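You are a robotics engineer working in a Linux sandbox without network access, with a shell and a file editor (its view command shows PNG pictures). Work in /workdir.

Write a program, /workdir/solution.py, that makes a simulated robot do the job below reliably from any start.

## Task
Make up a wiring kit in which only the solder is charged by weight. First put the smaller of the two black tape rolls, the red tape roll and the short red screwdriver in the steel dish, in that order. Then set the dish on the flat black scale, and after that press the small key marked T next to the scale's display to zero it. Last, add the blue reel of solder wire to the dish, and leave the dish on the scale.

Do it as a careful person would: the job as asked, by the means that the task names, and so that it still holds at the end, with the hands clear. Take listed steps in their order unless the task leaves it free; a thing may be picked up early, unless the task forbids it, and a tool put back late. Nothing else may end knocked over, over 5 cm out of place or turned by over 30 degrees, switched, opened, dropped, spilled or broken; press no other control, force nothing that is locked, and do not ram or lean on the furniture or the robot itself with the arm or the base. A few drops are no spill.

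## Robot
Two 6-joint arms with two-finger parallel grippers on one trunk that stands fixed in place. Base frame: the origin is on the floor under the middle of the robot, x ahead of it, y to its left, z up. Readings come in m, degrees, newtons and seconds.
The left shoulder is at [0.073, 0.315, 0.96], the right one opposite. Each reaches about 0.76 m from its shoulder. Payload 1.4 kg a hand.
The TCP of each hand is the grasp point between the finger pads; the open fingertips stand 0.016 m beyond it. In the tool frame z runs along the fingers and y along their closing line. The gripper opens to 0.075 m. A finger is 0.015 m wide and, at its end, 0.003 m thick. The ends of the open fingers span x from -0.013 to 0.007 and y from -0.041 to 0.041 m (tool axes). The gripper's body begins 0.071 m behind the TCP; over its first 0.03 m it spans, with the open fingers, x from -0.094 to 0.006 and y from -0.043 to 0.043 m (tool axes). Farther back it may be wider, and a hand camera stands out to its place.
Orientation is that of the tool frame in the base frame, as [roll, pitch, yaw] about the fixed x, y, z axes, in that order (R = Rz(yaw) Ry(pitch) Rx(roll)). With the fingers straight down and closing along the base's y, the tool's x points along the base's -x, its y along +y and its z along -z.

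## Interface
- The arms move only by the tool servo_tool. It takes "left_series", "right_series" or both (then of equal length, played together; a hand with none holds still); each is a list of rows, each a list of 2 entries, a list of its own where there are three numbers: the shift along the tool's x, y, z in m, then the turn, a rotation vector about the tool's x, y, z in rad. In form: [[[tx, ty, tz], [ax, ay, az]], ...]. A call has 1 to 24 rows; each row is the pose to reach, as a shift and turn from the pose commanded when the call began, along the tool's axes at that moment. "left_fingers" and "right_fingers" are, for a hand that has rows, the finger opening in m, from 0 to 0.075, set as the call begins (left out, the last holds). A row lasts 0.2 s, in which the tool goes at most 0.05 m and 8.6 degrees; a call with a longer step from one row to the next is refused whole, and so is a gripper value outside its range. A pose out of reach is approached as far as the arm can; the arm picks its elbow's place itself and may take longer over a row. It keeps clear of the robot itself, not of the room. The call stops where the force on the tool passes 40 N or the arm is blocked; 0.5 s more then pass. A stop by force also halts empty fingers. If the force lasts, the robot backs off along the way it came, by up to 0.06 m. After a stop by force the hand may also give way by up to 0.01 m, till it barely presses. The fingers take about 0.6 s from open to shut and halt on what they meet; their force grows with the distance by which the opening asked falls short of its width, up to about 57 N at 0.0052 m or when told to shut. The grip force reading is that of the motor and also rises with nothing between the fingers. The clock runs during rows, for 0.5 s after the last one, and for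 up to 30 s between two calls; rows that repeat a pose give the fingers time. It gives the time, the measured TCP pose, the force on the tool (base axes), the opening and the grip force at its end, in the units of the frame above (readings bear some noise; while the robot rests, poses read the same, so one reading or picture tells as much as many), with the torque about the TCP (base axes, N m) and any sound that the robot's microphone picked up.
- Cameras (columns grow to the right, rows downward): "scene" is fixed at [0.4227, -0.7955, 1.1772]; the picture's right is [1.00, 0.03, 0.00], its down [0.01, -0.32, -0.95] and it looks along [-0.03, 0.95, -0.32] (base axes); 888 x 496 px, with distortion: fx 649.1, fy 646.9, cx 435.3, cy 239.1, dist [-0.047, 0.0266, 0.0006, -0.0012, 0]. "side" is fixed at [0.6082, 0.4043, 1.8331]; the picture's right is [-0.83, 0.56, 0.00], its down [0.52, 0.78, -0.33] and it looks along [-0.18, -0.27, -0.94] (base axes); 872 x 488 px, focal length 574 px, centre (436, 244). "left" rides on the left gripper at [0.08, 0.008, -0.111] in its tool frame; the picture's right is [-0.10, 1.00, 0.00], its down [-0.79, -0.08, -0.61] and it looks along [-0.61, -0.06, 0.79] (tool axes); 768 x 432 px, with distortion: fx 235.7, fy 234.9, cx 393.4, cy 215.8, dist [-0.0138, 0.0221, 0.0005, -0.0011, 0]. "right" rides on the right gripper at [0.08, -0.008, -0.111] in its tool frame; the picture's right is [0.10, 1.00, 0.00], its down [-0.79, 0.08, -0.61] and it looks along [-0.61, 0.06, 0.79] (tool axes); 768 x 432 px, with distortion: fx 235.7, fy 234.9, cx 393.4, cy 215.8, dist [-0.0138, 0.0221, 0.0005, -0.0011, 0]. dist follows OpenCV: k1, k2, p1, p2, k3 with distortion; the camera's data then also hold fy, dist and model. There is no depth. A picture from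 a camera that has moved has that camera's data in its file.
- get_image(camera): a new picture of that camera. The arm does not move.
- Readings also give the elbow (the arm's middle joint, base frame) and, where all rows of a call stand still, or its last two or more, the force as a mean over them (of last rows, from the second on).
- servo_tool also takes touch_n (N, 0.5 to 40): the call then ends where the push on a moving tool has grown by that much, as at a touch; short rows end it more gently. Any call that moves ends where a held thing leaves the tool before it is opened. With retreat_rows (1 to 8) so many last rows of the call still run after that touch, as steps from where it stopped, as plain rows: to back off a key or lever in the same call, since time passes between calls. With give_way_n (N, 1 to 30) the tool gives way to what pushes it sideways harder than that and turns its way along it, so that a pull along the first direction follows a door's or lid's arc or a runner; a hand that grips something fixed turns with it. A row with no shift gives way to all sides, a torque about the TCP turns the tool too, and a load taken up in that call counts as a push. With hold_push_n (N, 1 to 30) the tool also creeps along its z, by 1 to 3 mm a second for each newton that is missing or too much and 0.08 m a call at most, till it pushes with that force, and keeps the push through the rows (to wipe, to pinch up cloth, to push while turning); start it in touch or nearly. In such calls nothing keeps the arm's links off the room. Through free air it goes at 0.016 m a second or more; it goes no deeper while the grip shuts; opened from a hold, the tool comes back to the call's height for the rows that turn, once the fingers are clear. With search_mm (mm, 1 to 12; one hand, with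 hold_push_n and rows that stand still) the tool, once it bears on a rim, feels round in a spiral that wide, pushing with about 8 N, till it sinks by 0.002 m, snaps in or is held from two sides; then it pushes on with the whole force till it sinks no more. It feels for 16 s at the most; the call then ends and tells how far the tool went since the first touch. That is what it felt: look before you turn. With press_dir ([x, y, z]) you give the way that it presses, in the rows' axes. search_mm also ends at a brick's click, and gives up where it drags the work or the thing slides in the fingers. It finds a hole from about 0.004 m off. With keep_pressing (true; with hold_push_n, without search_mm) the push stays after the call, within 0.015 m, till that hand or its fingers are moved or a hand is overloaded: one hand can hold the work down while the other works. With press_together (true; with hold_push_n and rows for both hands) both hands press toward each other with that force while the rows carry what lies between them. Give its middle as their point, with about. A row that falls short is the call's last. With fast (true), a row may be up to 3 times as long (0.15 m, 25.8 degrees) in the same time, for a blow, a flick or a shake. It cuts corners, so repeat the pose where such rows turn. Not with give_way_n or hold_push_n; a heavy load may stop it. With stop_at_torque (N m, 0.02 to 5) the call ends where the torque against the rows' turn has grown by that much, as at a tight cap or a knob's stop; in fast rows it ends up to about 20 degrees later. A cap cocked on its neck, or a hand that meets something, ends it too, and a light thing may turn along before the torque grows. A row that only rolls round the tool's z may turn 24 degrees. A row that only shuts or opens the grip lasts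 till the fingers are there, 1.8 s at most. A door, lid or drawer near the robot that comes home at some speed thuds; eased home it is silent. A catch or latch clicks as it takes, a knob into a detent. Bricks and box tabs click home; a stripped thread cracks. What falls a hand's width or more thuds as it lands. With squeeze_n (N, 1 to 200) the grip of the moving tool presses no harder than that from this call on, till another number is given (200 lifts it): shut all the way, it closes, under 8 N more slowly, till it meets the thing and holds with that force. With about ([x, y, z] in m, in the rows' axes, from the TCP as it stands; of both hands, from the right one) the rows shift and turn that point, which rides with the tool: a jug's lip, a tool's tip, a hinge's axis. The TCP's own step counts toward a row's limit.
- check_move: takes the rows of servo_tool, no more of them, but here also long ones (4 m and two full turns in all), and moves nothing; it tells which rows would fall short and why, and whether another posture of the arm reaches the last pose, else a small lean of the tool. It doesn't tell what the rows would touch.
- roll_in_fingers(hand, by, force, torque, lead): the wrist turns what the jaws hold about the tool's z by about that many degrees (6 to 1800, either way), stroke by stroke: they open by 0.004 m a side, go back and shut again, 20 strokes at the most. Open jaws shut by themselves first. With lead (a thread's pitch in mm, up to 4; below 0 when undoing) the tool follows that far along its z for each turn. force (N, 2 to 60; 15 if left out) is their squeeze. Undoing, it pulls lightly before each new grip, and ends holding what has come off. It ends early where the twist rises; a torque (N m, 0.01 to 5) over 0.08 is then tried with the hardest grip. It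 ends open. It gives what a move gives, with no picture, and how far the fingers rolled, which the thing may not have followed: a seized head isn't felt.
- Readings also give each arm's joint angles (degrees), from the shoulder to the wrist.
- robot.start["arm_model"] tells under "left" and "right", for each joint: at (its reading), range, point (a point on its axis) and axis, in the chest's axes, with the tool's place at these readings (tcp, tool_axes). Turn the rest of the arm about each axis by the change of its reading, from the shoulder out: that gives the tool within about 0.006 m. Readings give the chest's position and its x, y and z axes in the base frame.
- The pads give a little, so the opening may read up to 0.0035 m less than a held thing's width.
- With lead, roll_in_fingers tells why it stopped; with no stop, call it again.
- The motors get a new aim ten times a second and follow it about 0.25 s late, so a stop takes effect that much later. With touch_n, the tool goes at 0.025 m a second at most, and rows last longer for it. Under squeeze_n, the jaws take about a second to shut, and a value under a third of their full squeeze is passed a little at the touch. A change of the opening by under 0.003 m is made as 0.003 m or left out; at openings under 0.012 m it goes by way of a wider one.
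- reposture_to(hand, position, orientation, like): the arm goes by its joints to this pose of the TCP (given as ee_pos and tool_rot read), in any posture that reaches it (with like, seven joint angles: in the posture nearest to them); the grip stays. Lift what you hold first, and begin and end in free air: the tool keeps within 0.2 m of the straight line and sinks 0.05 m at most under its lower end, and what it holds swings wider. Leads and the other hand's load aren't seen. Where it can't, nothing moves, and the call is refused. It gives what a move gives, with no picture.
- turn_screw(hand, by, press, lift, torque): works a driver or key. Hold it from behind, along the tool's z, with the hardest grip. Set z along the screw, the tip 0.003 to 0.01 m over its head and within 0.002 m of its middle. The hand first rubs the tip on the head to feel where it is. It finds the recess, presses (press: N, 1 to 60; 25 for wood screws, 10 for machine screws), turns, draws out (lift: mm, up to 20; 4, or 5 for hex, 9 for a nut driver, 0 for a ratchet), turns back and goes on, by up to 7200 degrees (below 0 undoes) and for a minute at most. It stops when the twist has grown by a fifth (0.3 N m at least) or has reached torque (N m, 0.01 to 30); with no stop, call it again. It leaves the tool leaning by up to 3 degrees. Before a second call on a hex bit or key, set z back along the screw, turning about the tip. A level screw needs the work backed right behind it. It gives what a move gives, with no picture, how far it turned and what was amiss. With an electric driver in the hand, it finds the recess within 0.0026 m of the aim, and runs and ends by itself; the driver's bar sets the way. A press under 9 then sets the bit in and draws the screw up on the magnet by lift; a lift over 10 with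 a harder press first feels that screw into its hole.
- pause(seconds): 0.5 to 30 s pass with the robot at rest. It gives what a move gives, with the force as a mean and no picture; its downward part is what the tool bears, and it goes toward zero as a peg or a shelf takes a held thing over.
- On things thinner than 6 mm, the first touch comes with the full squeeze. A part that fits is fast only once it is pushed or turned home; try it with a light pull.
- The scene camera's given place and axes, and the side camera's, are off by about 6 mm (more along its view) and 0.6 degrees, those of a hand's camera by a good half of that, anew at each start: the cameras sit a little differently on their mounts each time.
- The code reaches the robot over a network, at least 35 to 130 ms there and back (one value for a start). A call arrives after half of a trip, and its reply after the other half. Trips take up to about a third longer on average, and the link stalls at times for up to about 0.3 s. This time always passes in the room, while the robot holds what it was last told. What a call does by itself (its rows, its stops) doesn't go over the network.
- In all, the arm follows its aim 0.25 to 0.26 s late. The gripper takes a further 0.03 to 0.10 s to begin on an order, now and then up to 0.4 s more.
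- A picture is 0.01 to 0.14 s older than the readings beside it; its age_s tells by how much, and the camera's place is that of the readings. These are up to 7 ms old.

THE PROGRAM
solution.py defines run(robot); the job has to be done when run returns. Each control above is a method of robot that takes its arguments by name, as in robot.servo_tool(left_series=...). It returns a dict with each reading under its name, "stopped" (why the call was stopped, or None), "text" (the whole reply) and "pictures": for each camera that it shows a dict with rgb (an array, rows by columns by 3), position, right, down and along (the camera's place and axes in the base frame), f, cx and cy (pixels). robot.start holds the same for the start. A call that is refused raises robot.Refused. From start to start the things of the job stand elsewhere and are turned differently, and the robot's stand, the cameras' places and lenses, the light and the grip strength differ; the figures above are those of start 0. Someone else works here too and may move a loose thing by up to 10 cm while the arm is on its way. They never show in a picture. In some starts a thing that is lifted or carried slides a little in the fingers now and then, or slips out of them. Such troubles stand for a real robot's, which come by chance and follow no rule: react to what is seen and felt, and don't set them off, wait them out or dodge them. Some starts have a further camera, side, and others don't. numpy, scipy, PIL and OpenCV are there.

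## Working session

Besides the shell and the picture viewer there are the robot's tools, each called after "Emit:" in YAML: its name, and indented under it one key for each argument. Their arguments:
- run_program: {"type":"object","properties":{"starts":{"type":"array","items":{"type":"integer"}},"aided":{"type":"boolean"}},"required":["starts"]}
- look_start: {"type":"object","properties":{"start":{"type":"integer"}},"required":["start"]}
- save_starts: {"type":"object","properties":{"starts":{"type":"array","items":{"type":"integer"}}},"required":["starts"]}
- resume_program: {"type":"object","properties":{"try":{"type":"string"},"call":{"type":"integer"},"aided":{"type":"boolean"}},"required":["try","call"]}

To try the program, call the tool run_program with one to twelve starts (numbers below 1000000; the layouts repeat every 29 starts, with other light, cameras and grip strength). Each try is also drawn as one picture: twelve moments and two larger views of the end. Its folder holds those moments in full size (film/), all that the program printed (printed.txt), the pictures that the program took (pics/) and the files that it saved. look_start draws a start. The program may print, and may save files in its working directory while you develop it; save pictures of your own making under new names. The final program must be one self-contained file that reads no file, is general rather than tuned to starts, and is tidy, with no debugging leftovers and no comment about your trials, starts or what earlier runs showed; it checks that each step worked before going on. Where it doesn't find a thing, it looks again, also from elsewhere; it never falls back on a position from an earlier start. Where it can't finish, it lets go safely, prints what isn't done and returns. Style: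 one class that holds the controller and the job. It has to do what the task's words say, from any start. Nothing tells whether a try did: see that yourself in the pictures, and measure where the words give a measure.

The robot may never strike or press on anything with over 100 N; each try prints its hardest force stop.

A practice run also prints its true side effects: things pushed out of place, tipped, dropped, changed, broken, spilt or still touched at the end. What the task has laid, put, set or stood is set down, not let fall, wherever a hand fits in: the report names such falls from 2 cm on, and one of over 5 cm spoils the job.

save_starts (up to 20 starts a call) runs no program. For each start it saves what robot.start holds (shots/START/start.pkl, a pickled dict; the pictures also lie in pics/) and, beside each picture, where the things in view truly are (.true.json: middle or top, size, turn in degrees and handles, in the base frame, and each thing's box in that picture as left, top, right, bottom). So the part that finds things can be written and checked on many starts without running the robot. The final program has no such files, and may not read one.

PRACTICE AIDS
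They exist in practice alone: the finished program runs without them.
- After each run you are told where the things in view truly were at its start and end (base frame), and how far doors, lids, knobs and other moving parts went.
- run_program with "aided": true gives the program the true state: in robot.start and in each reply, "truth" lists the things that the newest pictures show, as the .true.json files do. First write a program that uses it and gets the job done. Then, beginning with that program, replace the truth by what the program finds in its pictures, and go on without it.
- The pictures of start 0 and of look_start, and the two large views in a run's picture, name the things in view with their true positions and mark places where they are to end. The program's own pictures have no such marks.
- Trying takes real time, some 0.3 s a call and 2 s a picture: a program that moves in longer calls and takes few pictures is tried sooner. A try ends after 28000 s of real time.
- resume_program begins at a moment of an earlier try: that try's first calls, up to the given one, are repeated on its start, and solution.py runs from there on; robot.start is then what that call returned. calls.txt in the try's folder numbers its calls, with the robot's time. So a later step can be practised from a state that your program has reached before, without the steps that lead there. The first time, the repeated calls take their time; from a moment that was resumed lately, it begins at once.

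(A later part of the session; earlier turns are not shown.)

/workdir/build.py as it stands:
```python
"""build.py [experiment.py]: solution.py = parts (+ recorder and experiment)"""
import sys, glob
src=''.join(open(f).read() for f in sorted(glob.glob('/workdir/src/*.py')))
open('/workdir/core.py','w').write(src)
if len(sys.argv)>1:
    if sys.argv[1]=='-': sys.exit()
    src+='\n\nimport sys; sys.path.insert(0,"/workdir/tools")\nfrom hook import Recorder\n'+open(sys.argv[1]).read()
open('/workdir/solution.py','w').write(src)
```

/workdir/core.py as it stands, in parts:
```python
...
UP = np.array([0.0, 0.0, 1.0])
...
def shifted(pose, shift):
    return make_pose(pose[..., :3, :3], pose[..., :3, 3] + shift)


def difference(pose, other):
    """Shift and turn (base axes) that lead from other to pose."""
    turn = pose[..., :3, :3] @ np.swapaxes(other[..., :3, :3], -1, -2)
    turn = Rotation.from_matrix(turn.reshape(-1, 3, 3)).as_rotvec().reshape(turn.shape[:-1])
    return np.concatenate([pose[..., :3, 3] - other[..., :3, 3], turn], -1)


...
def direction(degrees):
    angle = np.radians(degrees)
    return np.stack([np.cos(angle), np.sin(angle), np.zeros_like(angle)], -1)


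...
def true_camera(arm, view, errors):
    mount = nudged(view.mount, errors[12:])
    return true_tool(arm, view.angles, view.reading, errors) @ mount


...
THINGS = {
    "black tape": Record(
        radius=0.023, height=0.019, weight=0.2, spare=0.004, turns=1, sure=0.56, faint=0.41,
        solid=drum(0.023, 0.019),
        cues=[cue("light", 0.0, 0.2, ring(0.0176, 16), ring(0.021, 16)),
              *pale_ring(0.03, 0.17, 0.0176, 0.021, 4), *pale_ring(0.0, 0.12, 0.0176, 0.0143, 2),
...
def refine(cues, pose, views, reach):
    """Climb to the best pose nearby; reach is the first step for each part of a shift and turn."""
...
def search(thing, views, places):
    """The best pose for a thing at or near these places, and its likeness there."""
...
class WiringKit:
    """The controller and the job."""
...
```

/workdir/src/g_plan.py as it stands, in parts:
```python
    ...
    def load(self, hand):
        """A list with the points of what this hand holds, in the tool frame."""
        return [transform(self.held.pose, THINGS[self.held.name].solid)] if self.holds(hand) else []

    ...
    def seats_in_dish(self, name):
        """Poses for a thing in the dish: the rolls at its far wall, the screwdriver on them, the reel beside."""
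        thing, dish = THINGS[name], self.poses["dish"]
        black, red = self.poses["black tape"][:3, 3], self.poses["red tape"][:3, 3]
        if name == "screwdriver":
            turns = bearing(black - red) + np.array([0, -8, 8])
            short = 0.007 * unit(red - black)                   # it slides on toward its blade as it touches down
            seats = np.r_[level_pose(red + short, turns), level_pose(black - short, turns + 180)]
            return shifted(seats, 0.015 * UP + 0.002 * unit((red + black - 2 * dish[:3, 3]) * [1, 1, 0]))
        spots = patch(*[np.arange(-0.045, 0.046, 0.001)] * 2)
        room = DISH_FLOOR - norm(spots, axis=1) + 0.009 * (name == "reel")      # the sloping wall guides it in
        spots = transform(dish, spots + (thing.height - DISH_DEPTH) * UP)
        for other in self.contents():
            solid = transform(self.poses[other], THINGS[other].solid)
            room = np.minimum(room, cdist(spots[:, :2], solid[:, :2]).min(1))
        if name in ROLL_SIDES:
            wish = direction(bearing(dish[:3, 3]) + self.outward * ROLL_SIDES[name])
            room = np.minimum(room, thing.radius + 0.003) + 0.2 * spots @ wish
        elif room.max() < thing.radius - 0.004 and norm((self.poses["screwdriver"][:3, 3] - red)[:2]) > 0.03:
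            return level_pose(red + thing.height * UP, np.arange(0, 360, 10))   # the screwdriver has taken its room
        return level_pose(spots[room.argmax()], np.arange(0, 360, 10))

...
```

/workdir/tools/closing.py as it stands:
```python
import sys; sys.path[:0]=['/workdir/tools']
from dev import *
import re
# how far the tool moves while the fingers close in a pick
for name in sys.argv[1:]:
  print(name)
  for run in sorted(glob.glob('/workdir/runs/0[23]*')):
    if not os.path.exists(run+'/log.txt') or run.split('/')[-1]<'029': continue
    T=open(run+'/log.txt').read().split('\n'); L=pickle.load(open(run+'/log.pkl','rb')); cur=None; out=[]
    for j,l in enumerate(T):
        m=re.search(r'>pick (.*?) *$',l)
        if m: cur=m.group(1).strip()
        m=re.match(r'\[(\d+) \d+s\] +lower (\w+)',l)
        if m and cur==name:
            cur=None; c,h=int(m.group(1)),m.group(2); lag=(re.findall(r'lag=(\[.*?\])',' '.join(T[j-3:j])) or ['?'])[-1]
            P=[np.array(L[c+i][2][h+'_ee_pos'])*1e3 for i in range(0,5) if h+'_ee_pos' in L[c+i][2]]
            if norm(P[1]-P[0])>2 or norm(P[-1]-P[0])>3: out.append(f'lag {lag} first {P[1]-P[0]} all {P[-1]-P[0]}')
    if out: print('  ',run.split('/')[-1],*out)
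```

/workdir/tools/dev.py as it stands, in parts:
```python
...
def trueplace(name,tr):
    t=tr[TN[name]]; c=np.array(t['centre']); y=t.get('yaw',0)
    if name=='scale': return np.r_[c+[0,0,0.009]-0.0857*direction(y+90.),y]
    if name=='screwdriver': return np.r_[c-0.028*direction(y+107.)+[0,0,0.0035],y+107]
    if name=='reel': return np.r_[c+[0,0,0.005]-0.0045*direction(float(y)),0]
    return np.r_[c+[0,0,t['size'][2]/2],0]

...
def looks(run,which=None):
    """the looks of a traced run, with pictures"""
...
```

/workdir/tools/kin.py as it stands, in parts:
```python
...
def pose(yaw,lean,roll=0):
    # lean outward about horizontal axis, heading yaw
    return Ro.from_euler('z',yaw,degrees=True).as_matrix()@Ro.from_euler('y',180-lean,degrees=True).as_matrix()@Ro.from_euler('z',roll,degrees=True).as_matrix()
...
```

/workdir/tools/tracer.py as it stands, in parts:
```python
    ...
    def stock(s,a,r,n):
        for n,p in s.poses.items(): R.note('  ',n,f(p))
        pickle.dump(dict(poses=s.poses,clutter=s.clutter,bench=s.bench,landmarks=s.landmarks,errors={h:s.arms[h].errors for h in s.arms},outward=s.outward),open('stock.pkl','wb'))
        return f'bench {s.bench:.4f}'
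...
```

View /workdir/view/a.png

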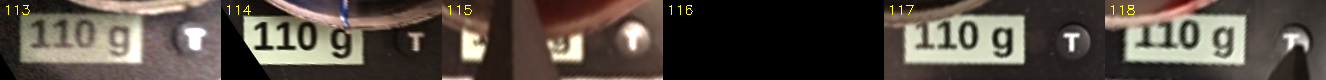

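Emit:
run_program:
  starts: [116,119,120,121,122,123]
  aided: true

```text
start 116: the program ran to its end; ended at 485 s after 273 calls; force stops 0; side effects: none; picture: runs/035_start116/film.png
truly, at the start (base frame, m): insulating tape middle [0.543, 0.308, 0.786], turned -90.0 degrees; steel parts dish middle [0.424, 0.327, 0.783], turned -92.0 degrees; insulating tape middle [0.552, 0.295, 0.768], turned -90.0 degrees; short screwdriver middle [0.732, 0.303, 0.77], turned -99.0 degrees; kitchen scale middle [0.462, -0.168, 0.769], turned 115.0 degrees; kitchen scale tare button middle [0.517, -0.082, 0.779], slid to -0.0 (shut 0.0, open 0.002); solder reel middle [0.458, 0.009, 0.783], turned -106.0 degrees; handle rest middle [0.439, 0.13, 0.808], turned -152.0 degrees; soldering iron middle [0.559, 0.195, 0.837], turned 28.0 degrees; slip-joint pliers middle [0.555, 0.172, 0.768], turned -155.0 degrees; guitar string middle [0.501, 0.509, 0.767]; slip-joint pliers handle middle [0.545, 0.146, 0.768], turned to 0.0 degrees (shut 0.0, open 28.0); tape scrap middle [0.597, 0.282, 0.766], turned -90.0 degrees; long-nose pliers handle middle [0.599, 0.348, 0.766], turned to -0.0 degrees (shut 0.0, open 28.0); long-nose pliers middle [0.618, 0.364, 0.766], turned -173.0 degrees; string offcut middle [0.464, 0.588, 0.763]
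truly, at the end (base frame, m): insulating tape middle [0.483, -0.184, 0.801], turned -130.0 degrees; steel parts dish middle [0.446, -0.175, 0.799], turned -92.0 degrees; insulating tape middle [0.445, -0.145, 0.8], turned -99.0 degrees; short screwdriver middle [0.466, -0.164, 0.819], turned -126.0 degrees; kitchen scale middle [0.462, -0.168, 0.769], turned 115.0 degrees; kitchen scale tare button middle [0.517, -0.082, 0.779], slid to -0.0 (shut 0.0, open 0.002); solder reel middle [0.428, -0.211, 0.815], turned -96.0 degrees; guitar string middle [0.501, 0.509, 0.767]; guitar string middle [0.502, 0.577, 0.777]; guitar string middle [0.543, 0.591, 0.776]; guitar neck middle [0.579, 0.56, 0.781], turned -33.0 degrees; guitar string middle [0.488, 0.753, 0.815]; guitar string middle [0.491, 0.757, 0.813]; guitar string middle [0.483, 0.766, 0.814]; long-nose pliers middle [0.618, 0.364, 0.766], turned -174.0 degrees; long-nose pliers handle middle [0.599, 0.348, 0.766], turned to -0.0 degrees (shut 0.0, open 28.0)
truly, parts that move: kitchen scale tare button slides from 0 (shut) to 2 (open) mm: -0 at the start, -0 to 2 on the way, -0 at the end; slip-joint pliers handle turns from 0 (shut) to 28 (open) degrees: 0 at the start, 0 to 0 on the way, 0 at the end; long-nose pliers handle turns from 0 (shut) to 28 (open) degrees: -0 at the start, -0 to -0 on the way, -0 at the end; sixth tuner key turns from 0 (shut) to 360 (open) degrees: -0 at the start, -0 to -0 on the way, -0 at the end; fifth tuner key turns from 0 (shut) to 360 (open) degrees: -0 at the start, -0 to -0 on the way, -0 at the end; third tuner key turns from 0 (shut) to 360 (open) degrees: -0 at the start, -0 to -0 on the way, -0 at the end; second tuner key turns from 0 (shut) to 360 (open) degrees: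 -0 at the start, -0 to -0 on the way, -0 at the end; fourth tuner key turns from 0 (shut) to 360 (open) degrees: -0 at the start, -0 to -0 on the way, -0 at the end
The wiring kit is made up.

start 119: the program ran to its end; ended at 486 s after 263 calls; force stops 0; side effects: none; picture: runs/035_start119/film.png
truly, at the start (base frame, m): insulating tape middle [0.493, 0.208, 0.786], turned -90.0 degrees; steel parts dish middle [0.374, 0.227, 0.783], turned -92.0 degrees; insulating tape middle [0.502, 0.195, 0.768], turned -90.0 degrees; short screwdriver middle [0.682, 0.203, 0.77], turned -99.0 degrees; kitchen scale middle [0.412, -0.305, 0.769], turned 126.0 degrees; kitchen scale tare button middle [0.45, -0.21, 0.779], slid to -0.0 (shut 0.0, open 0.002); solder reel middle [0.36, -0.08, 0.783], turned 74.0 degrees; handle rest middle [0.389, 0.03, 0.808], turned -152.0 degrees; soldering iron middle [0.509, 0.095, 0.837], turned 28.0 degrees; string offcut middle [0.414, 0.488, 0.763]; guitar string middle [0.452, 0.477, 0.777]; guitar string middle [0.438, 0.653, 0.815]; guitar string middle [0.441, 0.657, 0.813]; guitar string middle [0.451, 0.409, 0.767]; guitar string middle [0.433, 0.666, 0.814]; slip-joint pliers handle middle [0.495, 0.046, 0.768], turned to 0.0 degrees (shut 0.0, open 28.0)
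truly, at the end (base frame, m): insulating tape middle [0.436, -0.315, 0.801], turned -45.0 degrees; steel parts dish middle [0.407, -0.304, 0.799], turned -90.0 degrees; insulating tape middle [0.407, -0.272, 0.8], turned -45.0 degrees; short screwdriver middle [0.399, -0.337, 0.803], turned -105.0 degrees; kitchen scale middle [0.412, -0.305, 0.769], turned 126.0 degrees; kitchen scale tare button middle [0.45, -0.21, 0.779], slid to -0.0 (shut 0.0, open 0.002); solder reel middle [0.406, -0.268, 0.832], turned 114.0 degrees; guitar string middle [0.452, 0.477, 0.777]; guitar string middle [0.451, 0.409, 0.767]; guitar string middle [0.438, 0.653, 0.815]; guitar string middle [0.441, 0.657, 0.813]; guitar string middle [0.433, 0.666, 0.814]; guitar string middle [0.493, 0.491, 0.776]; guitar neck middle [0.529, 0.46, 0.781], turned -33.0 degrees; long-nose pliers middle [0.567, 0.265, 0.766], turned -175.0 degrees; sixth tuner key middle [0.609, 0.35, 0.795], turned to -0.0 degrees (shut 0.0, open 360.0)
truly, parts that move: kitchen scale tare button slides from 0 (shut) to 2 (open) mm: -0 at the start, -0 to 2 on the way, -0 at the end; slip-joint pliers handle turns from 0 (shut) to 28 (open) degrees: 0 at the start, 0 to 0 on the way, 0 at the end; sixth tuner key turns from 0 (shut) to 360 (open) degrees: -0 at the start, -0 to -0 on the way, -0 at the end; fifth tuner key turns from 0 (shut) to 360 (open) degrees: -0 at the start, -0 to -0 on the way, -0 at the end; long-nose pliers handle turns from 0 (shut) to 28 (open) degrees: -0 at the start, -0 to -0 on the way, -0 at the end; fourth tuner key turns from 0 (shut) to 360 (open) degrees: -0 at the start, -0 to -0 on the way, -0 at the end; third tuner key turns from 0 (shut) to 360 (open) degrees: -0 at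 the start, -0 to -0 on the way, -0 at the end; second tuner key turns from 0 (shut) to 360 (open) degrees: -0 at the start, -0 to -0 on the way, -0 at the end
The wiring kit is made up.

start 120: the program ran to its end; ended at 496 s after 265 calls; force stops 0; side effects: none; picture: runs/035_start120/film.png
truly, at the start (base frame, m): insulating tape middle [0.543, 0.258, 0.786], turned -90.0 degrees; steel parts dish middle [0.424, 0.277, 0.783], turned -92.0 degrees; insulating tape middle [0.552, 0.245, 0.768], turned -90.0 degrees; short screwdriver middle [0.732, 0.253, 0.77], turned -99.0 degrees; kitchen scale middle [0.509, -0.188, 0.769], turned 79.0 degrees; kitchen scale tare button middle [0.604, -0.151, 0.779], slid to -0.0 (shut 0.0, open 0.002); solder reel middle [0.452, -0.007, 0.783], turned -168.0 degrees; handle rest middle [0.439, 0.08, 0.808], turned -152.0 degrees; soldering iron middle [0.559, 0.145, 0.837], turned 28.0 degrees; slip-joint pliers middle [0.555, 0.122, 0.768], turned -155.0 degrees; slip-joint pliers handle middle [0.545, 0.096, 0.768], turned to 0.0 degrees (shut 0.0, open 28.0); guitar string middle [0.501, 0.459, 0.767]; tape scrap middle [0.597, 0.232, 0.766], turned -90.0 degrees; long-nose pliers handle middle [0.599, 0.298, 0.766], turned to -0.0 degrees (shut 0.0, open 28.0); long-nose pliers middle [0.618, 0.314, 0.766], turned -173.0 degrees; string offcut middle [0.464, 0.538, 0.763]
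truly, at the end (base frame, m): insulating tape middle [0.506, -0.226, 0.801], turned -157.0 degrees; steel parts dish middle [0.494, -0.19, 0.799], turned -147.0 degrees; insulating tape middle [0.522, -0.174, 0.8], turned -164.0 degrees; short screwdriver middle [0.518, -0.202, 0.819], turned 175.0 degrees; kitchen scale middle [0.509, -0.188, 0.769], turned 79.0 degrees; kitchen scale tare button middle [0.604, -0.151, 0.779], slid to -0.0 (shut 0.0, open 0.002); solder reel middle [0.457, -0.192, 0.815], turned -149.0 degrees; string offcut middle [0.464, 0.538, 0.763]; guitar string middle [0.502, 0.527, 0.777]; guitar string middle [0.501, 0.459, 0.767]; guitar string middle [0.488, 0.703, 0.815]; guitar string middle [0.543, 0.541, 0.776]; guitar string middle [0.491, 0.707, 0.813]; guitar string middle [0.483, 0.716, 0.814]; guitar neck middle [0.579, 0.51, 0.781], turned -33.0 degrees; bass knob middle [0.531, 0.714, 0.815], turned to 0.0 degrees (shut 0.0, open 290.0)
truly, parts that move: kitchen scale tare button slides from 0 (shut) to 2 (open) mm: -0 at the start, -0 to 2 on the way, -0 at the end; slip-joint pliers handle turns from 0 (shut) to 28 (open) degrees: 0 at the start, 0 to 0 on the way, 0 at the end; long-nose pliers handle turns from 0 (shut) to 28 (open) degrees: -0 at the start, -0 to -0 on the way, -0 at the end; sixth tuner key turns from 0 (shut) to 360 (open) degrees: -0 at the start, -0 to -0 on the way, -0 at the end; fifth tuner key turns from 0 (shut) to 360 (open) degrees: -0 at the start, -0 to -0 on the way, -0 at the end; third tuner key turns from 0 (shut) to 360 (open) degrees: -0 at the start, -0 to -0 on the way, -0 at the end; second tuner key turns from 0 (shut) to 360 (open) degrees: -0 at the start, -0 to -0 on the way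, -0 at the end; fourth tuner key turns from 0 (shut) to 360 (open) degrees: -0 at the start, -0 to -0 on the way, -0 at the end
The wiring kit is made up.

start 121: the program ran to its end; ended at 493 s after 272 calls; force stops 0; side effects: none; picture: runs/035_start121/film.png
truly, at the start (base frame, m): insulating tape middle [0.493, 0.258, 0.786], turned -90.0 degrees; steel parts dish middle [0.374, 0.277, 0.783], turned -92.0 degrees; insulating tape middle [0.502, 0.245, 0.768], turned -90.0 degrees; short screwdriver middle [0.682, 0.253, 0.77], turned -99.0 degrees; kitchen scale middle [0.441, -0.23, 0.769], turned 12.0 degrees; kitchen scale tare button middle [0.513, -0.303, 0.779], slid to -0.0 (shut 0.0, open 0.002); solder reel middle [0.474, -0.044, 0.783], turned -167.0 degrees; handle rest middle [0.389, 0.08, 0.808], turned -152.0 degrees; guitar string middle [0.452, 0.527, 0.777]; guitar string middle [0.451, 0.459, 0.767]; soldering iron middle [0.509, 0.145, 0.837], turned 28.0 degrees; guitar string middle [0.493, 0.541, 0.776]; guitar string middle [0.438, 0.703, 0.815]; guitar neck middle [0.529, 0.51, 0.781], turned -33.0 degrees; guitar string middle [0.441, 0.707, 0.813]; guitar string middle [0.433, 0.716, 0.814]
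truly, at the end (base frame, m): insulating tape middle [0.459, -0.236, 0.801], turned -144.0 degrees; steel parts dish middle [0.431, -0.221, 0.799], turned -94.0 degrees; insulating tape middle [0.439, -0.189, 0.8], turned -63.0 degrees; short screwdriver middle [0.431, -0.26, 0.803], turned -94.0 degrees; kitchen scale middle [0.441, -0.23, 0.769], turned 12.0 degrees; kitchen scale tare button middle [0.513, -0.303, 0.779], slid to -0.0 (shut 0.0, open 0.002); solder reel middle [0.396, -0.227, 0.815], turned -94.0 degrees; guitar string middle [0.452, 0.527, 0.777]; guitar string middle [0.451, 0.459, 0.767]; guitar string middle [0.493, 0.541, 0.776]; guitar neck middle [0.529, 0.51, 0.781], turned -33.0 degrees; guitar string middle [0.438, 0.703, 0.815]; guitar string middle [0.441, 0.707, 0.813]; guitar string middle [0.433, 0.716, 0.814]; long-nose pliers middle [0.567, 0.316, 0.766], turned -177.0 degrees; long-nose pliers handle middle [0.547, 0.302, 0.766], turned to -0.0 degrees (shut 0.0, open 28.0)
truly, parts that move: kitchen scale tare button slides from 0 (shut) to 2 (open) mm: -0 at the start, -0 to 2 on the way, -0 at the end; long-nose pliers handle turns from 0 (shut) to 28 (open) degrees: -0 at the start, -0 to -0 on the way, -0 at the end; sixth tuner key turns from 0 (shut) to 360 (open) degrees: -0 at the start, -0 to -0 on the way, -0 at the end; fifth tuner key turns from 0 (shut) to 360 (open) degrees: -0 at the start, -0 to -0 on the way, -0 at the end; fourth tuner key turns from 0 (shut) to 360 (open) degrees: -0 at the start, -0 to -0 on the way, -0 at the end; slip-joint pliers handle turns from 0 (shut) to 28 (open) degrees: 0 at the start, 0 to 0 on the way, 0 at the end; third tuner key turns from 0 (shut) to 360 (open) degrees: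 -0 at the start, -0 to -0 on the way, -0 at the end
Mishap: the dish is not seen at its place
The wiring kit is made up.

start 122: the program ran to its end; ended at 492 s after 258 calls; force stops 0; side effects: none; picture: runs/035_start122/film.png
truly, at the start (base frame, m): insulating tape middle [0.543, 0.308, 0.786], turned -90.0 degrees; steel parts dish middle [0.424, 0.327, 0.783], turned -92.0 degrees; insulating tape middle [0.552, 0.295, 0.768], turned -90.0 degrees; short screwdriver middle [0.732, 0.303, 0.77], turned -99.0 degrees; kitchen scale middle [0.507, -0.204, 0.769], turned -99.0 degrees; kitchen scale tare button middle [0.414, -0.246, 0.779], slid to -0.0 (shut 0.0, open 0.002); solder reel middle [0.386, 0.034, 0.783], turned 91.0 degrees; handle rest middle [0.439, 0.13, 0.808], turned -152.0 degrees; soldering iron middle [0.559, 0.195, 0.837], turned 28.0 degrees; guitar string middle [0.502, 0.577, 0.777]; guitar string middle [0.501, 0.509, 0.767]; slip-joint pliers handle middle [0.545, 0.146, 0.768], turned to 0.0 degrees (shut 0.0, open 28.0); slip-joint pliers middle [0.555, 0.172, 0.768], turned -155.0 degrees; guitar string middle [0.488, 0.753, 0.815]; guitar string middle [0.543, 0.591, 0.776]; guitar string middle [0.491, 0.757, 0.813]
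truly, at the end (base frame, m): insulating tape middle [0.507, -0.226, 0.801], turned 139.0 degrees; steel parts dish middle [0.513, -0.19, 0.799], turned -172.0 degrees; insulating tape middle [0.541, -0.181, 0.8], turned 170.0 degrees; short screwdriver middle [0.527, -0.205, 0.819], turned 153.0 degrees; kitchen scale middle [0.507, -0.204, 0.769], turned -99.0 degrees; kitchen scale tare button middle [0.414, -0.246, 0.779], slid to -0.0 (shut 0.0, open 0.002); solder reel middle [0.477, -0.175, 0.815], turned 133.0 degrees; guitar string middle [0.501, 0.509, 0.767]; guitar string middle [0.502, 0.577, 0.777]; guitar string middle [0.543, 0.591, 0.776]; guitar neck middle [0.579, 0.56, 0.781], turned -33.0 degrees
truly, parts that move: kitchen scale tare button slides from 0 (shut) to 2 (open) mm: -0 at the start, -0 to 2 on the way, -0 at the end; slip-joint pliers handle turns from 0 (shut) to 28 (open) degrees: 0 at the start, 0 to 0 on the way, 0 at the end; long-nose pliers handle turns from 0 (shut) to 28 (open) degrees: -0 at the start, -0 to -0 on the way, -0 at the end; sixth tuner key turns from 0 (shut) to 360 (open) degrees: -0 at the start, -0 to -0 on the way, -0 at the end; fifth tuner key turns from 0 (shut) to 360 (open) degrees: -0 at the start, -0 to -0 on the way, -0 at the end; third tuner key turns from 0 (shut) to 360 (open) degrees: -0 at the start, -0 to -0 on the way, -0 at the end; second tuner key turns from 0 (shut) to 360 (open) degrees: -0 at the start, -0 to -0 on the way, -0 at the end; fourth tuner key turns from 0 (shut) to 360 (open) degrees: -0 at the start, -0 to -0 on the way, -0 at the end
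The wiring kit is made up.

start 123: the program ran to its end; ended at 546 s after 300 calls; force stops 0; side effects: none; picture: runs/035_start123/film.png
truly, at the start (base frame, m): insulating tape middle [0.543, 0.258, 0.786], turned -90.0 degrees; steel parts dish middle [0.424, 0.277, 0.783], turned -92.0 degrees; insulating tape middle [0.552, 0.245, 0.768], turned -90.0 degrees; short screwdriver middle [0.732, 0.253, 0.77], turned -99.0 degrees; kitchen scale middle [0.466, -0.248, 0.769], turned 71.0 degrees; kitchen scale tare button middle [0.565, -0.224, 0.779], slid to -0.0 (shut 0.0, open 0.002); solder reel middle [0.526, -0.045, 0.783], turned 78.0 degrees; handle rest middle [0.439, 0.08, 0.808], turned -152.0 degrees; guitar string middle [0.502, 0.527, 0.777]; guitar string middle [0.501, 0.459, 0.767]; soldering iron middle [0.559, 0.145, 0.837], turned 28.0 degrees; guitar string middle [0.488, 0.703, 0.815]; guitar string middle [0.491, 0.707, 0.813]; guitar string middle [0.483, 0.716, 0.814]; guitar string middle [0.543, 0.541, 0.776]; guitar neck middle [0.579, 0.51, 0.781], turned -33.0 degrees
truly, at the end (base frame, m): insulating tape middle [0.481, -0.268, 0.801], turned -67.0 degrees; steel parts dish middle [0.452, -0.248, 0.799], turned -110.0 degrees; insulating tape middle [0.46, -0.218, 0.8], turned -137.0 degrees; short screwdriver middle [0.477, -0.24, 0.819], turned -139.0 degrees; kitchen scale middle [0.466, -0.248, 0.769], turned 71.0 degrees; kitchen scale tare button middle [0.565, -0.224, 0.779], slid to -0.0 (shut 0.0, open 0.002); solder reel middle [0.426, -0.266, 0.815], turned 65.0 degrees; string offcut middle [0.464, 0.538, 0.763]; guitar string middle [0.502, 0.527, 0.777]; guitar string middle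 [0.501, 0.459, 0.767]; guitar string middle [0.543, 0.541, 0.776]; guitar string middle [0.488, 0.703, 0.815]; guitar string middle [0.491, 0.707, 0.813]; guitar string middle [0.483, 0.716, 0.814]; guitar neck middle [0.579, 0.51, 0.781], turned -33.0 degrees
truly, parts that move: kitchen scale tare button slides from 0 (shut) to 2 (open) mm: -0 at the start, -0 to 2 on the way, -0 at the end; long-nose pliers handle turns from 0 (shut) to 28 (open) degrees: -0 at the start, -0 to -0 on the way, -0 at the end; sixth tuner key turns from 0 (shut) to 360 (open) degrees: -0 at the start, -0 to -0 on the way, -0 at the end; fifth tuner key turns from 0 (shut) to 360 (open) degrees: -0 at the start, -0 to -0 on the way, -0 at the end; slip-joint pliers handle turns from 0 (shut) to 28 (open) degrees: 0 at the start, 0 to 0 on the way, 0 at the end; third tuner key turns from 0 (shut) to 360 (open) degrees: -0 at the start, -0 to -0 on the way, -0 at the end; second tuner key turns from 0 (shut) to 360 (open) degrees: -0 at the start, -0 to -0 on the way, -0 at the end; fourth tuner key turns from 0 (shut) to 360 (open) degrees: -0 at the start, -0 to -0 on the way, -0 at the end
Mishap: the scale is not seen at its place
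The wiring kit is made up.
```

```bash
cd /workdir; python3 tools/inhand.py | tail -6; python3 tools/closing.py screwdriver | grep 035; python3 tools/rel.py 035_start119 035_start121; for r in 119 121; do a=$(grep -n "put_in_dish screwdriver" runs/035_start$r/log.txt | head -1 | cut -d: -f1); sed -n "$((a+2)),$((a+45))p" runs/035_start$r/log.txt | grep -v "fingers\|travel" | sed 's/^\[\([0-9]*\) [0-9]*s\]/\1/; s/ \+/ /g; s/0\.\([0-9]\{3\}\)[0-9]/.\1/g' | cut -c1-150 | grep "plan\|settle\|lower\|set_down"; done
```

```text
035_start116  x0.732,0.303 scale  -2.7%  -0.7% lean  38 in-hand error [ 6.8 -1.3 -3.2] gap 0.0243
035_start119  x0.682,0.203 scale  -1.0%   0.2% lean  31 in-hand error [ 7.6 -2.  -5.8] gap 0.0241
035_start120  x0.732,0.253 scale  -0.8%   0.6% lean  44 in-hand error [ 1.3 -4.9 -1.9] gap 0.0252
035_start121  x0.682,0.253 scale  -3.0%  -1.6% lean  26 in-hand error [ 9.2 -0.3 -4.4] gap 0.0242
035_start122  x0.732,0.303 scale  -1.0%  -0.1% lean  44 in-hand error [ 3.9 -3.  -4.1] gap 0.0248
035_start123  x0.732,0.253 scale  -1.1%  -0.2% lean  43 in-hand error [ 4.6 -3.6 -2.8] gap 0.0248
035_start119
    #71 n2 g0.0444 t2 z0.783 black[0, -1, -12]
    #106 n2 g0.054 t2 z0.783 red[2, 3, -10]
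    #172 n1 g0.003 t3 z0.783 driver[38, -34, -17]
035_start121
    #108 n2 g0.0558 t2 z0.783 red[2, 0, -10]
    #184 n1 g0.0023 t2 z0.783 driver[12, -8, 1]
    #185 n1 g0.0023 t2 z0.783 driver[32, -13, -17]
    #261 n2 g0.0507 t0 z0.799 red[-2, 11, 1]
117 plan_grasp screwdriver -> left (.643,.207,.780 h11 lean30 tilt5) .047 
121 settle left (.642,.212,.825 h11 lean30 tilt5) .003 -> [ 0.3 0.9 -0.2] n=1 lag=[ 1.8 1.9 -4.7] F=[-14.9, 2.6, 0.2]
126 settle left (.641,.210,.814 h11 lean30 tilt5) .002 .020 -> [0.8 0.2 1.9] n=4 lag=[ 2.5 0.4 11.2] F=[-8.2, 2.5, -1.9]
130 settle left (.642,.208,.798 h11 lean30 tilt5) .002 .020 -> [-0.5 0.2 -0.8] n=4 lag=[-1.6 -0.8 -8. ] F=[-0.2, 0.6, 1.5]
131 settle left (.642,.207,.786 h11 lean30 tilt5) -> [-0.7 -0.4 -0.4] n=1 lag=[-2.4 -1.2 -8.4] F=[2.7, -0.4, 2.3]
131 lower left (.642,.207,.786 h11 lean30 tilt5) .020 -> .000 
134 settle left (.642,.206,.780 h11 lean30 tilt5) -> [-0.6 -0.1 1.5] n=2 lag=[-2.7 -1.8 -4. ] F=[-1.9, 0.8, 2.2]
134 lower left (.642,.206,.780 h11 lean30 tilt5) .020 -> -.001 
141 plan_release <(6, 4, 4)> -> left (.368,.266,.814 h-57 lean31 tilt6) .036 
144 settle left (.368,.266,.859 h-57 lean31 tilt6) .003 -> [ 0.2 -0.4 0.9] n=1 lag=[ 4.2 -2.5 1.3] F=[-2.7, 0.1, -1.5]
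145 >set_down left (.368,.264,.814 h-57 lean31 tilt6) .036 .024
147 settle left (.368,.264,.840 h-57 lean31 tilt6) .002 .012 -> [1.1 0.9 0.4] n=2 lag=[ 0.8 -2.4 -1.8] F=[0.2, 0.0, 1.2]
148 settle left (.368,.264,.824 h-57 lean31 tilt6) .002 .012 -> [-0.8 0.2 -0.9] n=1 lag=[-0. -2.2 -2.8] F=[-0.8, -0.1, 1.9]
150 settle left (.368,.264,.812 h-57 lean31 tilt6) -> [-6.4 2. -5.2] n=2 lag=[-12.5 1. -13.6] F=[0.6, 0.7, 8.4]
150 lower left (.368,.264,.812 h-57 lean31 tilt6) .012 -> .005 
117 plan_grasp screwdriver -> left (.622,.257,.791 h4 lean27 tilt5) .047 
120 settle left (.621,.262,.836 h4 lean27 tilt5) .003 -> [0.3 0.2 1.2] n=1 lag=[-1.4 0.1 -4.5] F=[3.2, -1.0, 1.4]
123 settle left (.620,.261,.825 h4 lean27 tilt5) .002 .020 -> [ 1.2 -0.1 1.7] n=2 lag=[-0.9 0.8 -6.1] F=[-5.8, -0.4, -0.1]
129 settle left (.620,.259,.809 h4 lean27 tilt5) .002 .020 -> [ 0.4 -0.9 -0.4] n=6 lag=[ 3.5 -1.8 8.8] F=[9.3, -1.0, -1.6]
134 settle left (.620,.258,.797 h4 lean27 tilt5) -> [ 0.2 0.5 -0.9] n=5 lag=[ -3.4 -0.8 -10.5] F=[-1.6, -0.2, 2.3]
134 lower left (.620,.258,.797 h4 lean27 tilt5) .020 -> .000 
140 settle left (.620,.258,.791 h4 lean27 tilt5) -> [0.7 0. 0.5] n=5 lag=[-6.4 -0.5 -6.3] F=[2.1, 0.5, 0.4]
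140 lower left (.620,.258,.791 h4 lean27 tilt5) .020 -> -.000 
147 plan_release <(6, 4, 4)> -> left (.341,.316,.824 h-44 lean27 tilt5) .035 
150 settle left (.341,.316,.869 h-44 lean27 tilt5) .003 -> [ 0.4 -0.1 1. ] n=1 lag=[ 1.3 -0.7 -1.5] F=[-1.6, 0.9, 1.0]Traceback (most recent call last):
  File "/workdir/tools/closing.py", line 17, in <module>
    if norm(P[1]-P[0])>2 or norm(P[-1]-P[0])>3: out.append(f'lag {lag} first {P[1]-P[0]} all {P[-1]-P[0]}')
            ~^^^
IndexError: list index out of range
```

```bash
cd /workdir && cat tools/seat2.py | head -40
```

```text
import sys; sys.path[:0]=['/workdir/tools']
from dev import *
for d in sorted(sum((glob.glob(f'/workdir/runs/{a}*/looks.pkl') for a in sys.argv[1:]),[])):
    run=d.split('/')[-2]; Ls=pickle.load(open(d,'rb'))
    j=[i for i,v in enumerate(Ls) if v['held'] and v['held'].name=='screwdriver']
    if not j or len(Ls)<j[-1]+3: continue
    g=Ls[j[-1]]; T=g['truth']; s=T['short screwdriver']
    r=np.array(T['red tape']['centre']); b=np.array(T['black tape']['centre']); ax=unit((b-r)*[1,1,0]); ay=np.cross(UP,ax)
    P=g['tool']@g['held'].pose; mid=transform(P,np.array([[0.028,0,0]]))[0]
    e=np.array(s['centre'])-mid; er=r-g['poses']['red tape'][:3,3]
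    s2=Ls[j[-1]+1]['truth']['short screwdriver']; c=np.array(s2['centre'])-np.array(Ls[j[-1]+1]['truth']['red tape']['centre'])
    print(run,f"held true-belief along {e@ax*1e3:.0f} across {e@ay*1e3:.0f} z {e[2]*1e3:.0f} tilt {s['tilt']} belief {np.degrees(np.arccos(P[2,0])):.0f} age {g['call']-s['call']}| red true-belief {er@ax*1e3:.0f},{er@ay*1e3:.0f} | hover mid rel red {(np.array(s['centre'])-r)@ax*1e3:.0f} | after {c@ax*1e3:.0f} | toolz·ax {g['tool'][:3,2]@ax:.2f} radial·ax {unit(r[:2]-[0.073,0.315])@ax[:2]:.2f}")
```

```bash
cd /workdir && cat > tools/seat3.py <<'EOF'
import sys; sys.path[:0]=['/workdir/tools']
from dev import *
# where the screwdriver lies after release, relative to the roll under its handle, and where it ends
rows=[]
for d in sorted(glob.glob('/workdir/runs/0[23]*/looks.pkl')):
    run=d.split('/')[-2]
    if run<'026': continue
    Ls=pickle.load(open(d,'rb'))
    j=[i for i,v in enumerate(Ls) if v['held'] and v['held'].name=='screwdriver']
    if not j or len(Ls)<j[-1]+3: continue
    g=Ls[j[-1]]; T=g['truth']; A=Ls[j[-1]+1]['truth']; E=Ls[-1]['truth']
    o=trueplace('screwdriver',A); ax=direction(o[3]); ay=np.cross(UP,ax)
    under=min(('red tape','black tape'),key=lambda n:norm(np.array(A[n]['centre'])[:2]-o[:2])); r=np.array(A[under]['centre'])
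    b=g['tool']@g['held'].pose
    e=(trueplace('screwdriver',T)[:3]-np.array(T[under]['centre']))-(b[:3,3]-g['poses'][under][:3,3])
    dz=E['steel parts dish']['centre'][2]
    rows.append(((o[:3]-r)@ax*1e3,f"{run:13s} on {under[:5]} lean {np.degrees(np.arcsin(g['held'].pose[2,0])):.0f} err {e@b[:3,0]*1e3:4.0f} after {(o[:3]-r)@ax*1e3:4.0f},{(o[:3]-r)@ay*1e3:3.0f} z {A['short screwdriver']['centre'][2]-A['steel parts dish']['centre'][2]:.3f} tilt {A['short screwdriver']['tilt']} end z {E['short screwdriver']['centre'][2]-dz:.3f} reel {E['solder reel']['centre'][2]-dz:.3f}"))
for r in sorted(rows): print(r[1])
EOF
python3 tools/seat3.py
```

```text
031_start106  on black lean 38 err    5 after  -13, -7 z 0.020 tilt 85 end z 0.005 reel 0.027
029_start95   on red t lean 33 err    1 after   -4,  0 z 0.019 tilt 86 end z 0.018 reel 0.016
026_start104  on red t lean 35 err    1 after   -4, -4 z 0.018 tilt 86 end z 0.019 reel 0.027
033_start117  on red t lean 38 err    6 after   -3, -3 z 0.019 tilt 87 end z 0.018 reel 0.016
029_start93   on red t lean 42 err    4 after   -2,-10 z 0.020 tilt 90 end z 0.020 reel 0.016
035_start116  on red t lean 38 err    7 after   -2,-10 z 0.020 tilt 90 end z 0.020 reel 0.016
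035_start123  on red t lean 43 err    6 after   -2, -8 z 0.020 tilt 90 end z 0.020 reel 0.016
026_start92   on red t lean 23 err    4 after   -2,-10 z 0.020 tilt 91 end z 0.023 reel 0.016
029_start94   on red t lean 40 err    9 after   -2,-10 z 0.020 tilt 90 end z 0.020 reel 0.016
031_start100  on red t lean 44 err   -1 after   -2, -6 z 0.021 tilt 90 end z 0.020 reel 0.016
029_start96   on red t lean 40 err    9 after   -2, -9 z 0.020 tilt 90 end z 0.020 reel 0.016
033_start115  on red t lean 26 err    4 after   -2, -8 z 0.021 tilt 91 end z 0.020 reel 0.016
029_start98   on red t lean 38 err    7 after   -1, -7 z 0.020 tilt 90 end z 0.020 reel 0.016
032_start109  on red t lean 39 err    4 after   -1, -7 z 0.020 tilt 90 end z 0.020 reel 0.016
032_start112  on red t lean 34 err    4 after   -1, -9 z 0.020 tilt 90 end z 0.020 reel 0.016
029_start97   on red t lean 42 err    8 after   -1,-10 z 0.020 tilt 90 end z 0.020 reel 0.016
026_start91   on red t lean 43 err    1 after   -1, -9 z 0.020 tilt 90 end z 0.020 reel 0.016
033_start113  on red t lean 38 err    1 after   -1, -6 z 0.020 tilt 90 end z 0.020 reel 0.016
026_start75   on red t lean 33 err    8 after   -1,-11 z 0.020 tilt 90 end z 0.020 reel 0.016
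033_start118  on red t lean 31 err    4 after   -1, -7 z 0.020 tilt 90 end z 0.020 reel 0.016
032_start129  on red t lean 41 err    6 after   -1, -8 z 0.020 tilt 90 end z 0.020 reel 0.016
032_start108  on red t lean 43 err    0 after   -1, -4 z 0.021 tilt 90 end z 0.020 reel 0.016
032_start110  on red t lean 37 err    5 after   -1, -8 z 0.020 tilt 90 end z 0.020 reel 0.016
031_start129  on red t lean 40 err    3 after   -1, -8 z 0.020 tilt 90 end z 0.020 reel -0.105
031_start108  on red t lean 41 err    2 after   -1, -9 z 0.020 tilt 90 end z 0.004 reel 0.033
031_start107  on red t lean 35 err    5 after   -1, -9 z 0.020 tilt 90 end z 0.020 reel 0.016
026_start89   on red t lean 30 err    3 after   -1,-10 z 0.020 tilt 90 end z 0.020 reel 0.025
035_start120  on red t lean 44 err    3 after   -1, -9 z 0.021 tilt 91 end z 0.020 reel 0.016
033_start114  on red t lean 27 err    4 after   -0, -9 z 0.020 tilt 90 end z 0.020 reel 0.016
035_start122  on red t lean 44 err    5 after    1,-14 z 0.022 tilt 94 end z 0.020 reel 0.016
032_start111  on red t lean 38 err    8 after    6, -1 z 0.020 tilt 86 end z 0.021 reel 0.016
026_start88   on red t lean 38 err    8 after    7,-10 z 0.021 tilt 84 end z 0.003 reel 0.040
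035_start119  on red t lean 31 err    9 after   10,  1 z 0.020 tilt 84 end z 0.004 reel 0.033
035_start121  on red t lean 26 err   12 after   14, -2 z 0.020 tilt 85 end z 0.004 reel 0.016
```

```bash
cd /workdir && cat > /tmp/q4.py <<'EOF'
import sys; sys.path[:0]=['/workdir/tools']
from dev import *
import re
np.set_printoptions(precision=2)
X=[]
for run in sorted(glob.glob('/workdir/runs/0[23]*')):
    if not os.path.exists(run+'/looks.pkl') or not os.path.exists(run+'/stock.pkl') or run.split('/')[-1]<'022': continue
    Ls=pickle.load(open(run+'/looks.pkl','rb')); S=pickle.load(open(run+'/stock.pkl','rb'))
    H=[i for i,l in enumerate(Ls) if l['held'] is not None and l['held'].name=='screwdriver']
    if not H or 'short screwdriver' not in Ls[0]['truth']: continue
    t0=Ls[0]['truth']; l=Ls[H[0]]; tr=l['truth']; b=l['tool']@l['held'].pose
    e=((trueplace('screwdriver',tr)[:3]-trueplace('dish',tr)[:3])-(b[:3,3]-l['poses']['dish'][:3,3]))@b[:3,:3]*1e3
    p0=S['poses']['screwdriver']; sh=(l['poses']['screwdriver'][:3,3]-p0[:3,3])@p0[:3,:3]*1e3
    ds=trueplace('screwdriver',t0)[:3]-trueplace('dish',t0)[:3]; de=p0[:3,3]-S['poses']['dish'][:3,3]
    dsc=trueplace('scale',t0)[:3]-trueplace('dish',t0)[:3]; dec=S['poses']['scale'][:3,3]-S['poses']['dish'][:3,3]
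    # bench height near the screwdriver and near the dish, from the landmarks
    P=S['landmarks'].points
    loc=lambda c:np.percentile(P[norm(P[:,:2]-c[:2],axis=1)<0.09,2],10)-S['bench']
    pre=Ls[H[0]-1]; res=difference(pre['pose'],true_camera(WiringKit(Record(start=pickle.load(open(run+'/log.pkl','rb'))[0][2])).arms['left'],Record(**pre),pre['errors']))[:3]*1e3
    X.append([e[0],sh[0],100*(norm(de[:2])/norm(ds[:2])-1),100*(norm(dec[:2])/norm(dsc[:2])-1),loc(p0[:3,3])*1e3,(S['poses']['dish'][2,3]-S['bench']-0.043)*1e3,*res])
X=np.array(X); print(len(X),'mean',X.mean(0),'sd',X.std(0)); print('corr with err: shift, scale x, scale y, local bench, dish z, res xyz',np.corrcoef(X.T)[0,1:])
for cols in([1],[3],[4],[1,3],[3,4],[1,3,4],[3,4,6,8]):
    A=np.c_[X[:,cols],np.ones(len(X))]; c=np.linalg.lstsq(A,X[:,0],rcond=None)[0]; print(cols,c,(X[:,0]-A@c).std().round(2))
pickle.dump(X,open('/tmp/X.pkl','wb'))
EOF
python3 /tmp/q4.py
```

```text
48 mean [ 3.83 -0.48 -1.25 -0.23 -0.22  0.73 -0.7  -0.05 -0.58] sd [2.59 1.39 0.74 0.52 0.95 1.11 1.15 1.29 1.29]
corr with err: shift, scale x, scale y, local bench, dish z, res xyz [-0.06 -0.67 -0.69 -0.42 -0.52  0.01 -0.02  0.31]
[1] [-0.12  3.77] 2.59
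[3] [-3.43  3.05] 1.88
[4] [-1.14  3.57] 2.35
[1, 3] [-0.11 -3.43  3.  ] 1.88
[3, 4] [-3.13 -0.78  2.94] 1.73
[1, 3, 4] [ 0.08 -3.12 -0.82  2.97] 1.73
[3, 4, 6, 8] [-3.37 -0.67  0.3  -0.01  3.12] 1.71
```

```bash
cd /workdir && grep -h -B2 "confirm .* False" runs/03[1-5]_*/log.txt | grep -v "^--" | grep "refine\|look" | sed 's/^\[\([0-9]*\) [0-9]*s\]/\1/; s/ \+/ /g; s/0\.\([0-9]\{3\}\)[0-9]/.\1/g' | cut -c1-130 | grep -v "screwdriver\|reel" | tail -32; echo; grep -h "refine dish" runs/03[1-5]_*/log.txt | grep -v "0\. 0\. 0\." | python3 -c "
import sys,re,numpy as np
A=np.array([[float(x) for x in re.search(r'\] (\S+) shift \[ *(\S+) +(\S+) +([^\]\s]+)',l).groups()] for l in sys.stdin]); A=A[A[:,3]==0]
print(len(A),np.percentile(A[:,0],[0,2,5,10,50]),np.percentile(np.hypot(A[:,1],A[:,2]),[50,90,95,98,100]))"
```

```text
160 refine dish [.429,.259,.794 y0 t0,-2] 0.55 shift [ 2.3 -6.6 0. ]
189 look right -> #16 q3=127 res=[-0.1 0. -0.1 -0. 0. 0. ]
189 refine outline [.588,-.227,.765 y99 t0,0] 0.32 shift [-0.5 1.5 0. ]
164 look right -> #12 q3=60 res=[-0.1 -0.1 0.1 -0. 0. -0. ]
164 refine dish [.422,.273,.800 y-0 t-0,-2] 0.44 shift [0.6 0. 0. ]
182 look right -> #15 q3=61 res=[0. 0. 0. 0. 0. 0.]
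182 refine dish [.421,.273,.800 y-0 t-0,-2] 0.42 shift [-0.3 -1.1 0. ]
182 look left -> #13 q3=52 res=[-0. -0. -0. 0. 0. -0.]
182 refine outline [.499,-.306,.777 y24 t0,0] 0.29 shift [6.2 3.5 0. ]
226 look left -> #17 q3=51 res=[-0. 0. -0. 0. 0. 0.]
226 refine outline [.498,-.304,.777 y24 t0,0] 0.31 shift [5.8 5. 0. ]
155 look left -> #12 q3=158 res=[ 0. -0. -0. -0. 0. -0.]
155 refine dish [.354,.332,.810 y-0 t-0,-3] 0.40 shift [ 0.1 -4.7 0. ]
165 look left -> #15 q3=158 res=[0. 0. 0. 0. 0. 0.]
165 refine dish [.350,.335,.810 y-0 t-0,-3] 0.39 shift [-4.2 -1.6 0. ]
150 look left -> #11 q3=38 res=[0. 0. 0. 0. 0. 0.]
163 look left -> #14 q3=39 res=[0. 0. 0. 0. 0. 0.]
181 look left -> #17 q3=37 res=[0. 0. 0. 0. 0. 0.]
193 look left -> #20 q3=66 res=[ 0.2 -3.6 1.3 -0.1 -0.1 -0.2]
260 look left -> #26 q3=39 res=[0. 0. 0. 0. 0. 0.]
272 look left -> #29 q3=38 res=[0. 0. 0. 0. 0. 0.]
291 look left -> #32 q3=37 res=[0. 0. 0. 0. 0. 0.]
304 look left -> #35 q3=37 res=[0. 0. 0. 0. 0. 0.]
322 look left -> #38 q3=38 res=[0. 0. 0. 0. 0. 0.]
335 look left -> #41 q3=43 res=[0. 0. 0. 0. 0. 0.]
352 look left -> #44 q3=66 res=[-1.1 -1.8 1.8 -0.1 -0. -0.2]
419 look left -> #50 q3=42 res=[0. 0. 0. 0. 0. 0.]
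257 look right -> #23 q3=55 res=[-0.4 -0.3 -0.1 0. -0. -0. ]
151 look left -> #10 q3=126 res=[ 0.9 2.3 0.9 0.2 -0.2 0.2]
151 refine dish [.346,.284,.811 y-0 t1,-2] 0.50 shift [-1.8 2.7 0. ]
189 look right -> #13 q3=134 res=[-0.3 -0.8 -0.9 -0.1 0. 0. ]
227 look right -> #17 q3=134 res=[ 0.1 -0.5 -0.7 -0.1 -0. -0. ]

140 [0.33   0.4156 0.44   0.49   0.63  ] [1.83983243 4.4014748  4.73614104 6.4786144  7.18470598]
```

```bash
cd /workdir && python3 build.py - && cat > /tmp/q5.py <<'EOF'
import sys; sys.path[:0]=['/workdir/tools']
from dev import *
import re
from multiprocessing import Pool
np.set_printoptions(precision=2)
def one(run):
    T=open(run+'/log.txt').read().split('\n'); idx=[]
    for j,l in enumerate(T):
        if re.search(r' confirm dish',l):
            m=re.search(r'#(\d+)',T[j-2])
            if m: idx.append(int(m.group(1)))
    out=[]
    for v in looks(run,idx):
        def sc(p):
            q,s=refine(THINGS['dish'].cues,p,[v],[0.002,0.002,0,0,0,0]); return s,norm(q[:3,3]-p[:3,3])*1e3
        p=v.poses['dish']; out.append((v.held is not None,sc(p),[[sc(shifted(p,d*direction(a))) for a in np.arange(15,360,90.)] for d in(.015,.025,.05,.09)]))
    return out
R=sum(Pool(4).map(one,sorted(glob.glob('/workdir/runs/03[2-5]_*/log.txt') and [os.path.dirname(f) for f in glob.glob('/workdir/runs/03[2-5]_*/log.txt')])),[])
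for held in(True,False):
    T=np.array([r[1] for r in R if r[0]==held]); F=np.array([r[2] for r in R if r[0]==held])
    print('held',held,len(T),np.sort(T[:,0])[:8],np.sort(T[:,1])[-5:])
    for need,lim in((.5,6),(.45,6),(.42,7),(.4,8),(.38,8)):
        print('  ',need,lim,'true',((T[:,0]>need)&(T[:,1]<lim)).mean().round(2),'displaced',((F[...,0]>need)&(F[...,1]<lim)).mean((0,2)))
EOF
python3 /tmp/q5.py
```

```text
held True 71 [0.5  0.52 0.52 0.54 0.55 0.56 0.57 0.57] [3.94 4.07 4.22 4.31 4.38]
   0.5 6 true 0.99 displaced [0. 0. 0. 0.]
   0.45 6 true 1.0 displaced [0.07 0.03 0.   0.  ]
   0.42 7 true 1.0 displaced [0.21 0.1  0.02 0.01]
   0.4 8 true 1.0 displaced [0.38 0.19 0.07 0.04]
   0.38 8 true 1.0 displaced [0.55 0.33 0.21 0.06]
held False 23 [0.39 0.4  0.42 0.44 0.49 0.49 0.51 0.52] [4.59 4.73 4.75 5.31 7.03]
   0.5 6 true 0.7 displaced [0. 0. 0. 0.]
   0.45 6 true 0.78 displaced [0.11 0.01 0.01 0.  ]
   0.42 7 true 0.87 displaced [0.26 0.07 0.02 0.04]
   0.4 8 true 0.91 displaced [0.43 0.17 0.09 0.07]
   0.38 8 true 1.0 displaced [0.53 0.3  0.27 0.13]
```

```bash
cd /workdir && sed -i 's/short = 0.007 \* unit(red - black)                   #/short = 0.01 * unit(red - black)                    #/' src/g_plan.py && grep -n "short = " src/g_plan.py && python3 build.py && awk 'length>120' solution.py; python3 -m pyflakes solution.py 2>/dev/null; tail -4 solution.py; cp -r src /tmp/src_bak11; cp solution.py /tmp/pure_036.py
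```

```text
146:            short = 0.01 * unit(red - black)                    # it slides on toward its blade as it touches down


def run(robot):
    WiringKit(robot).work()
```

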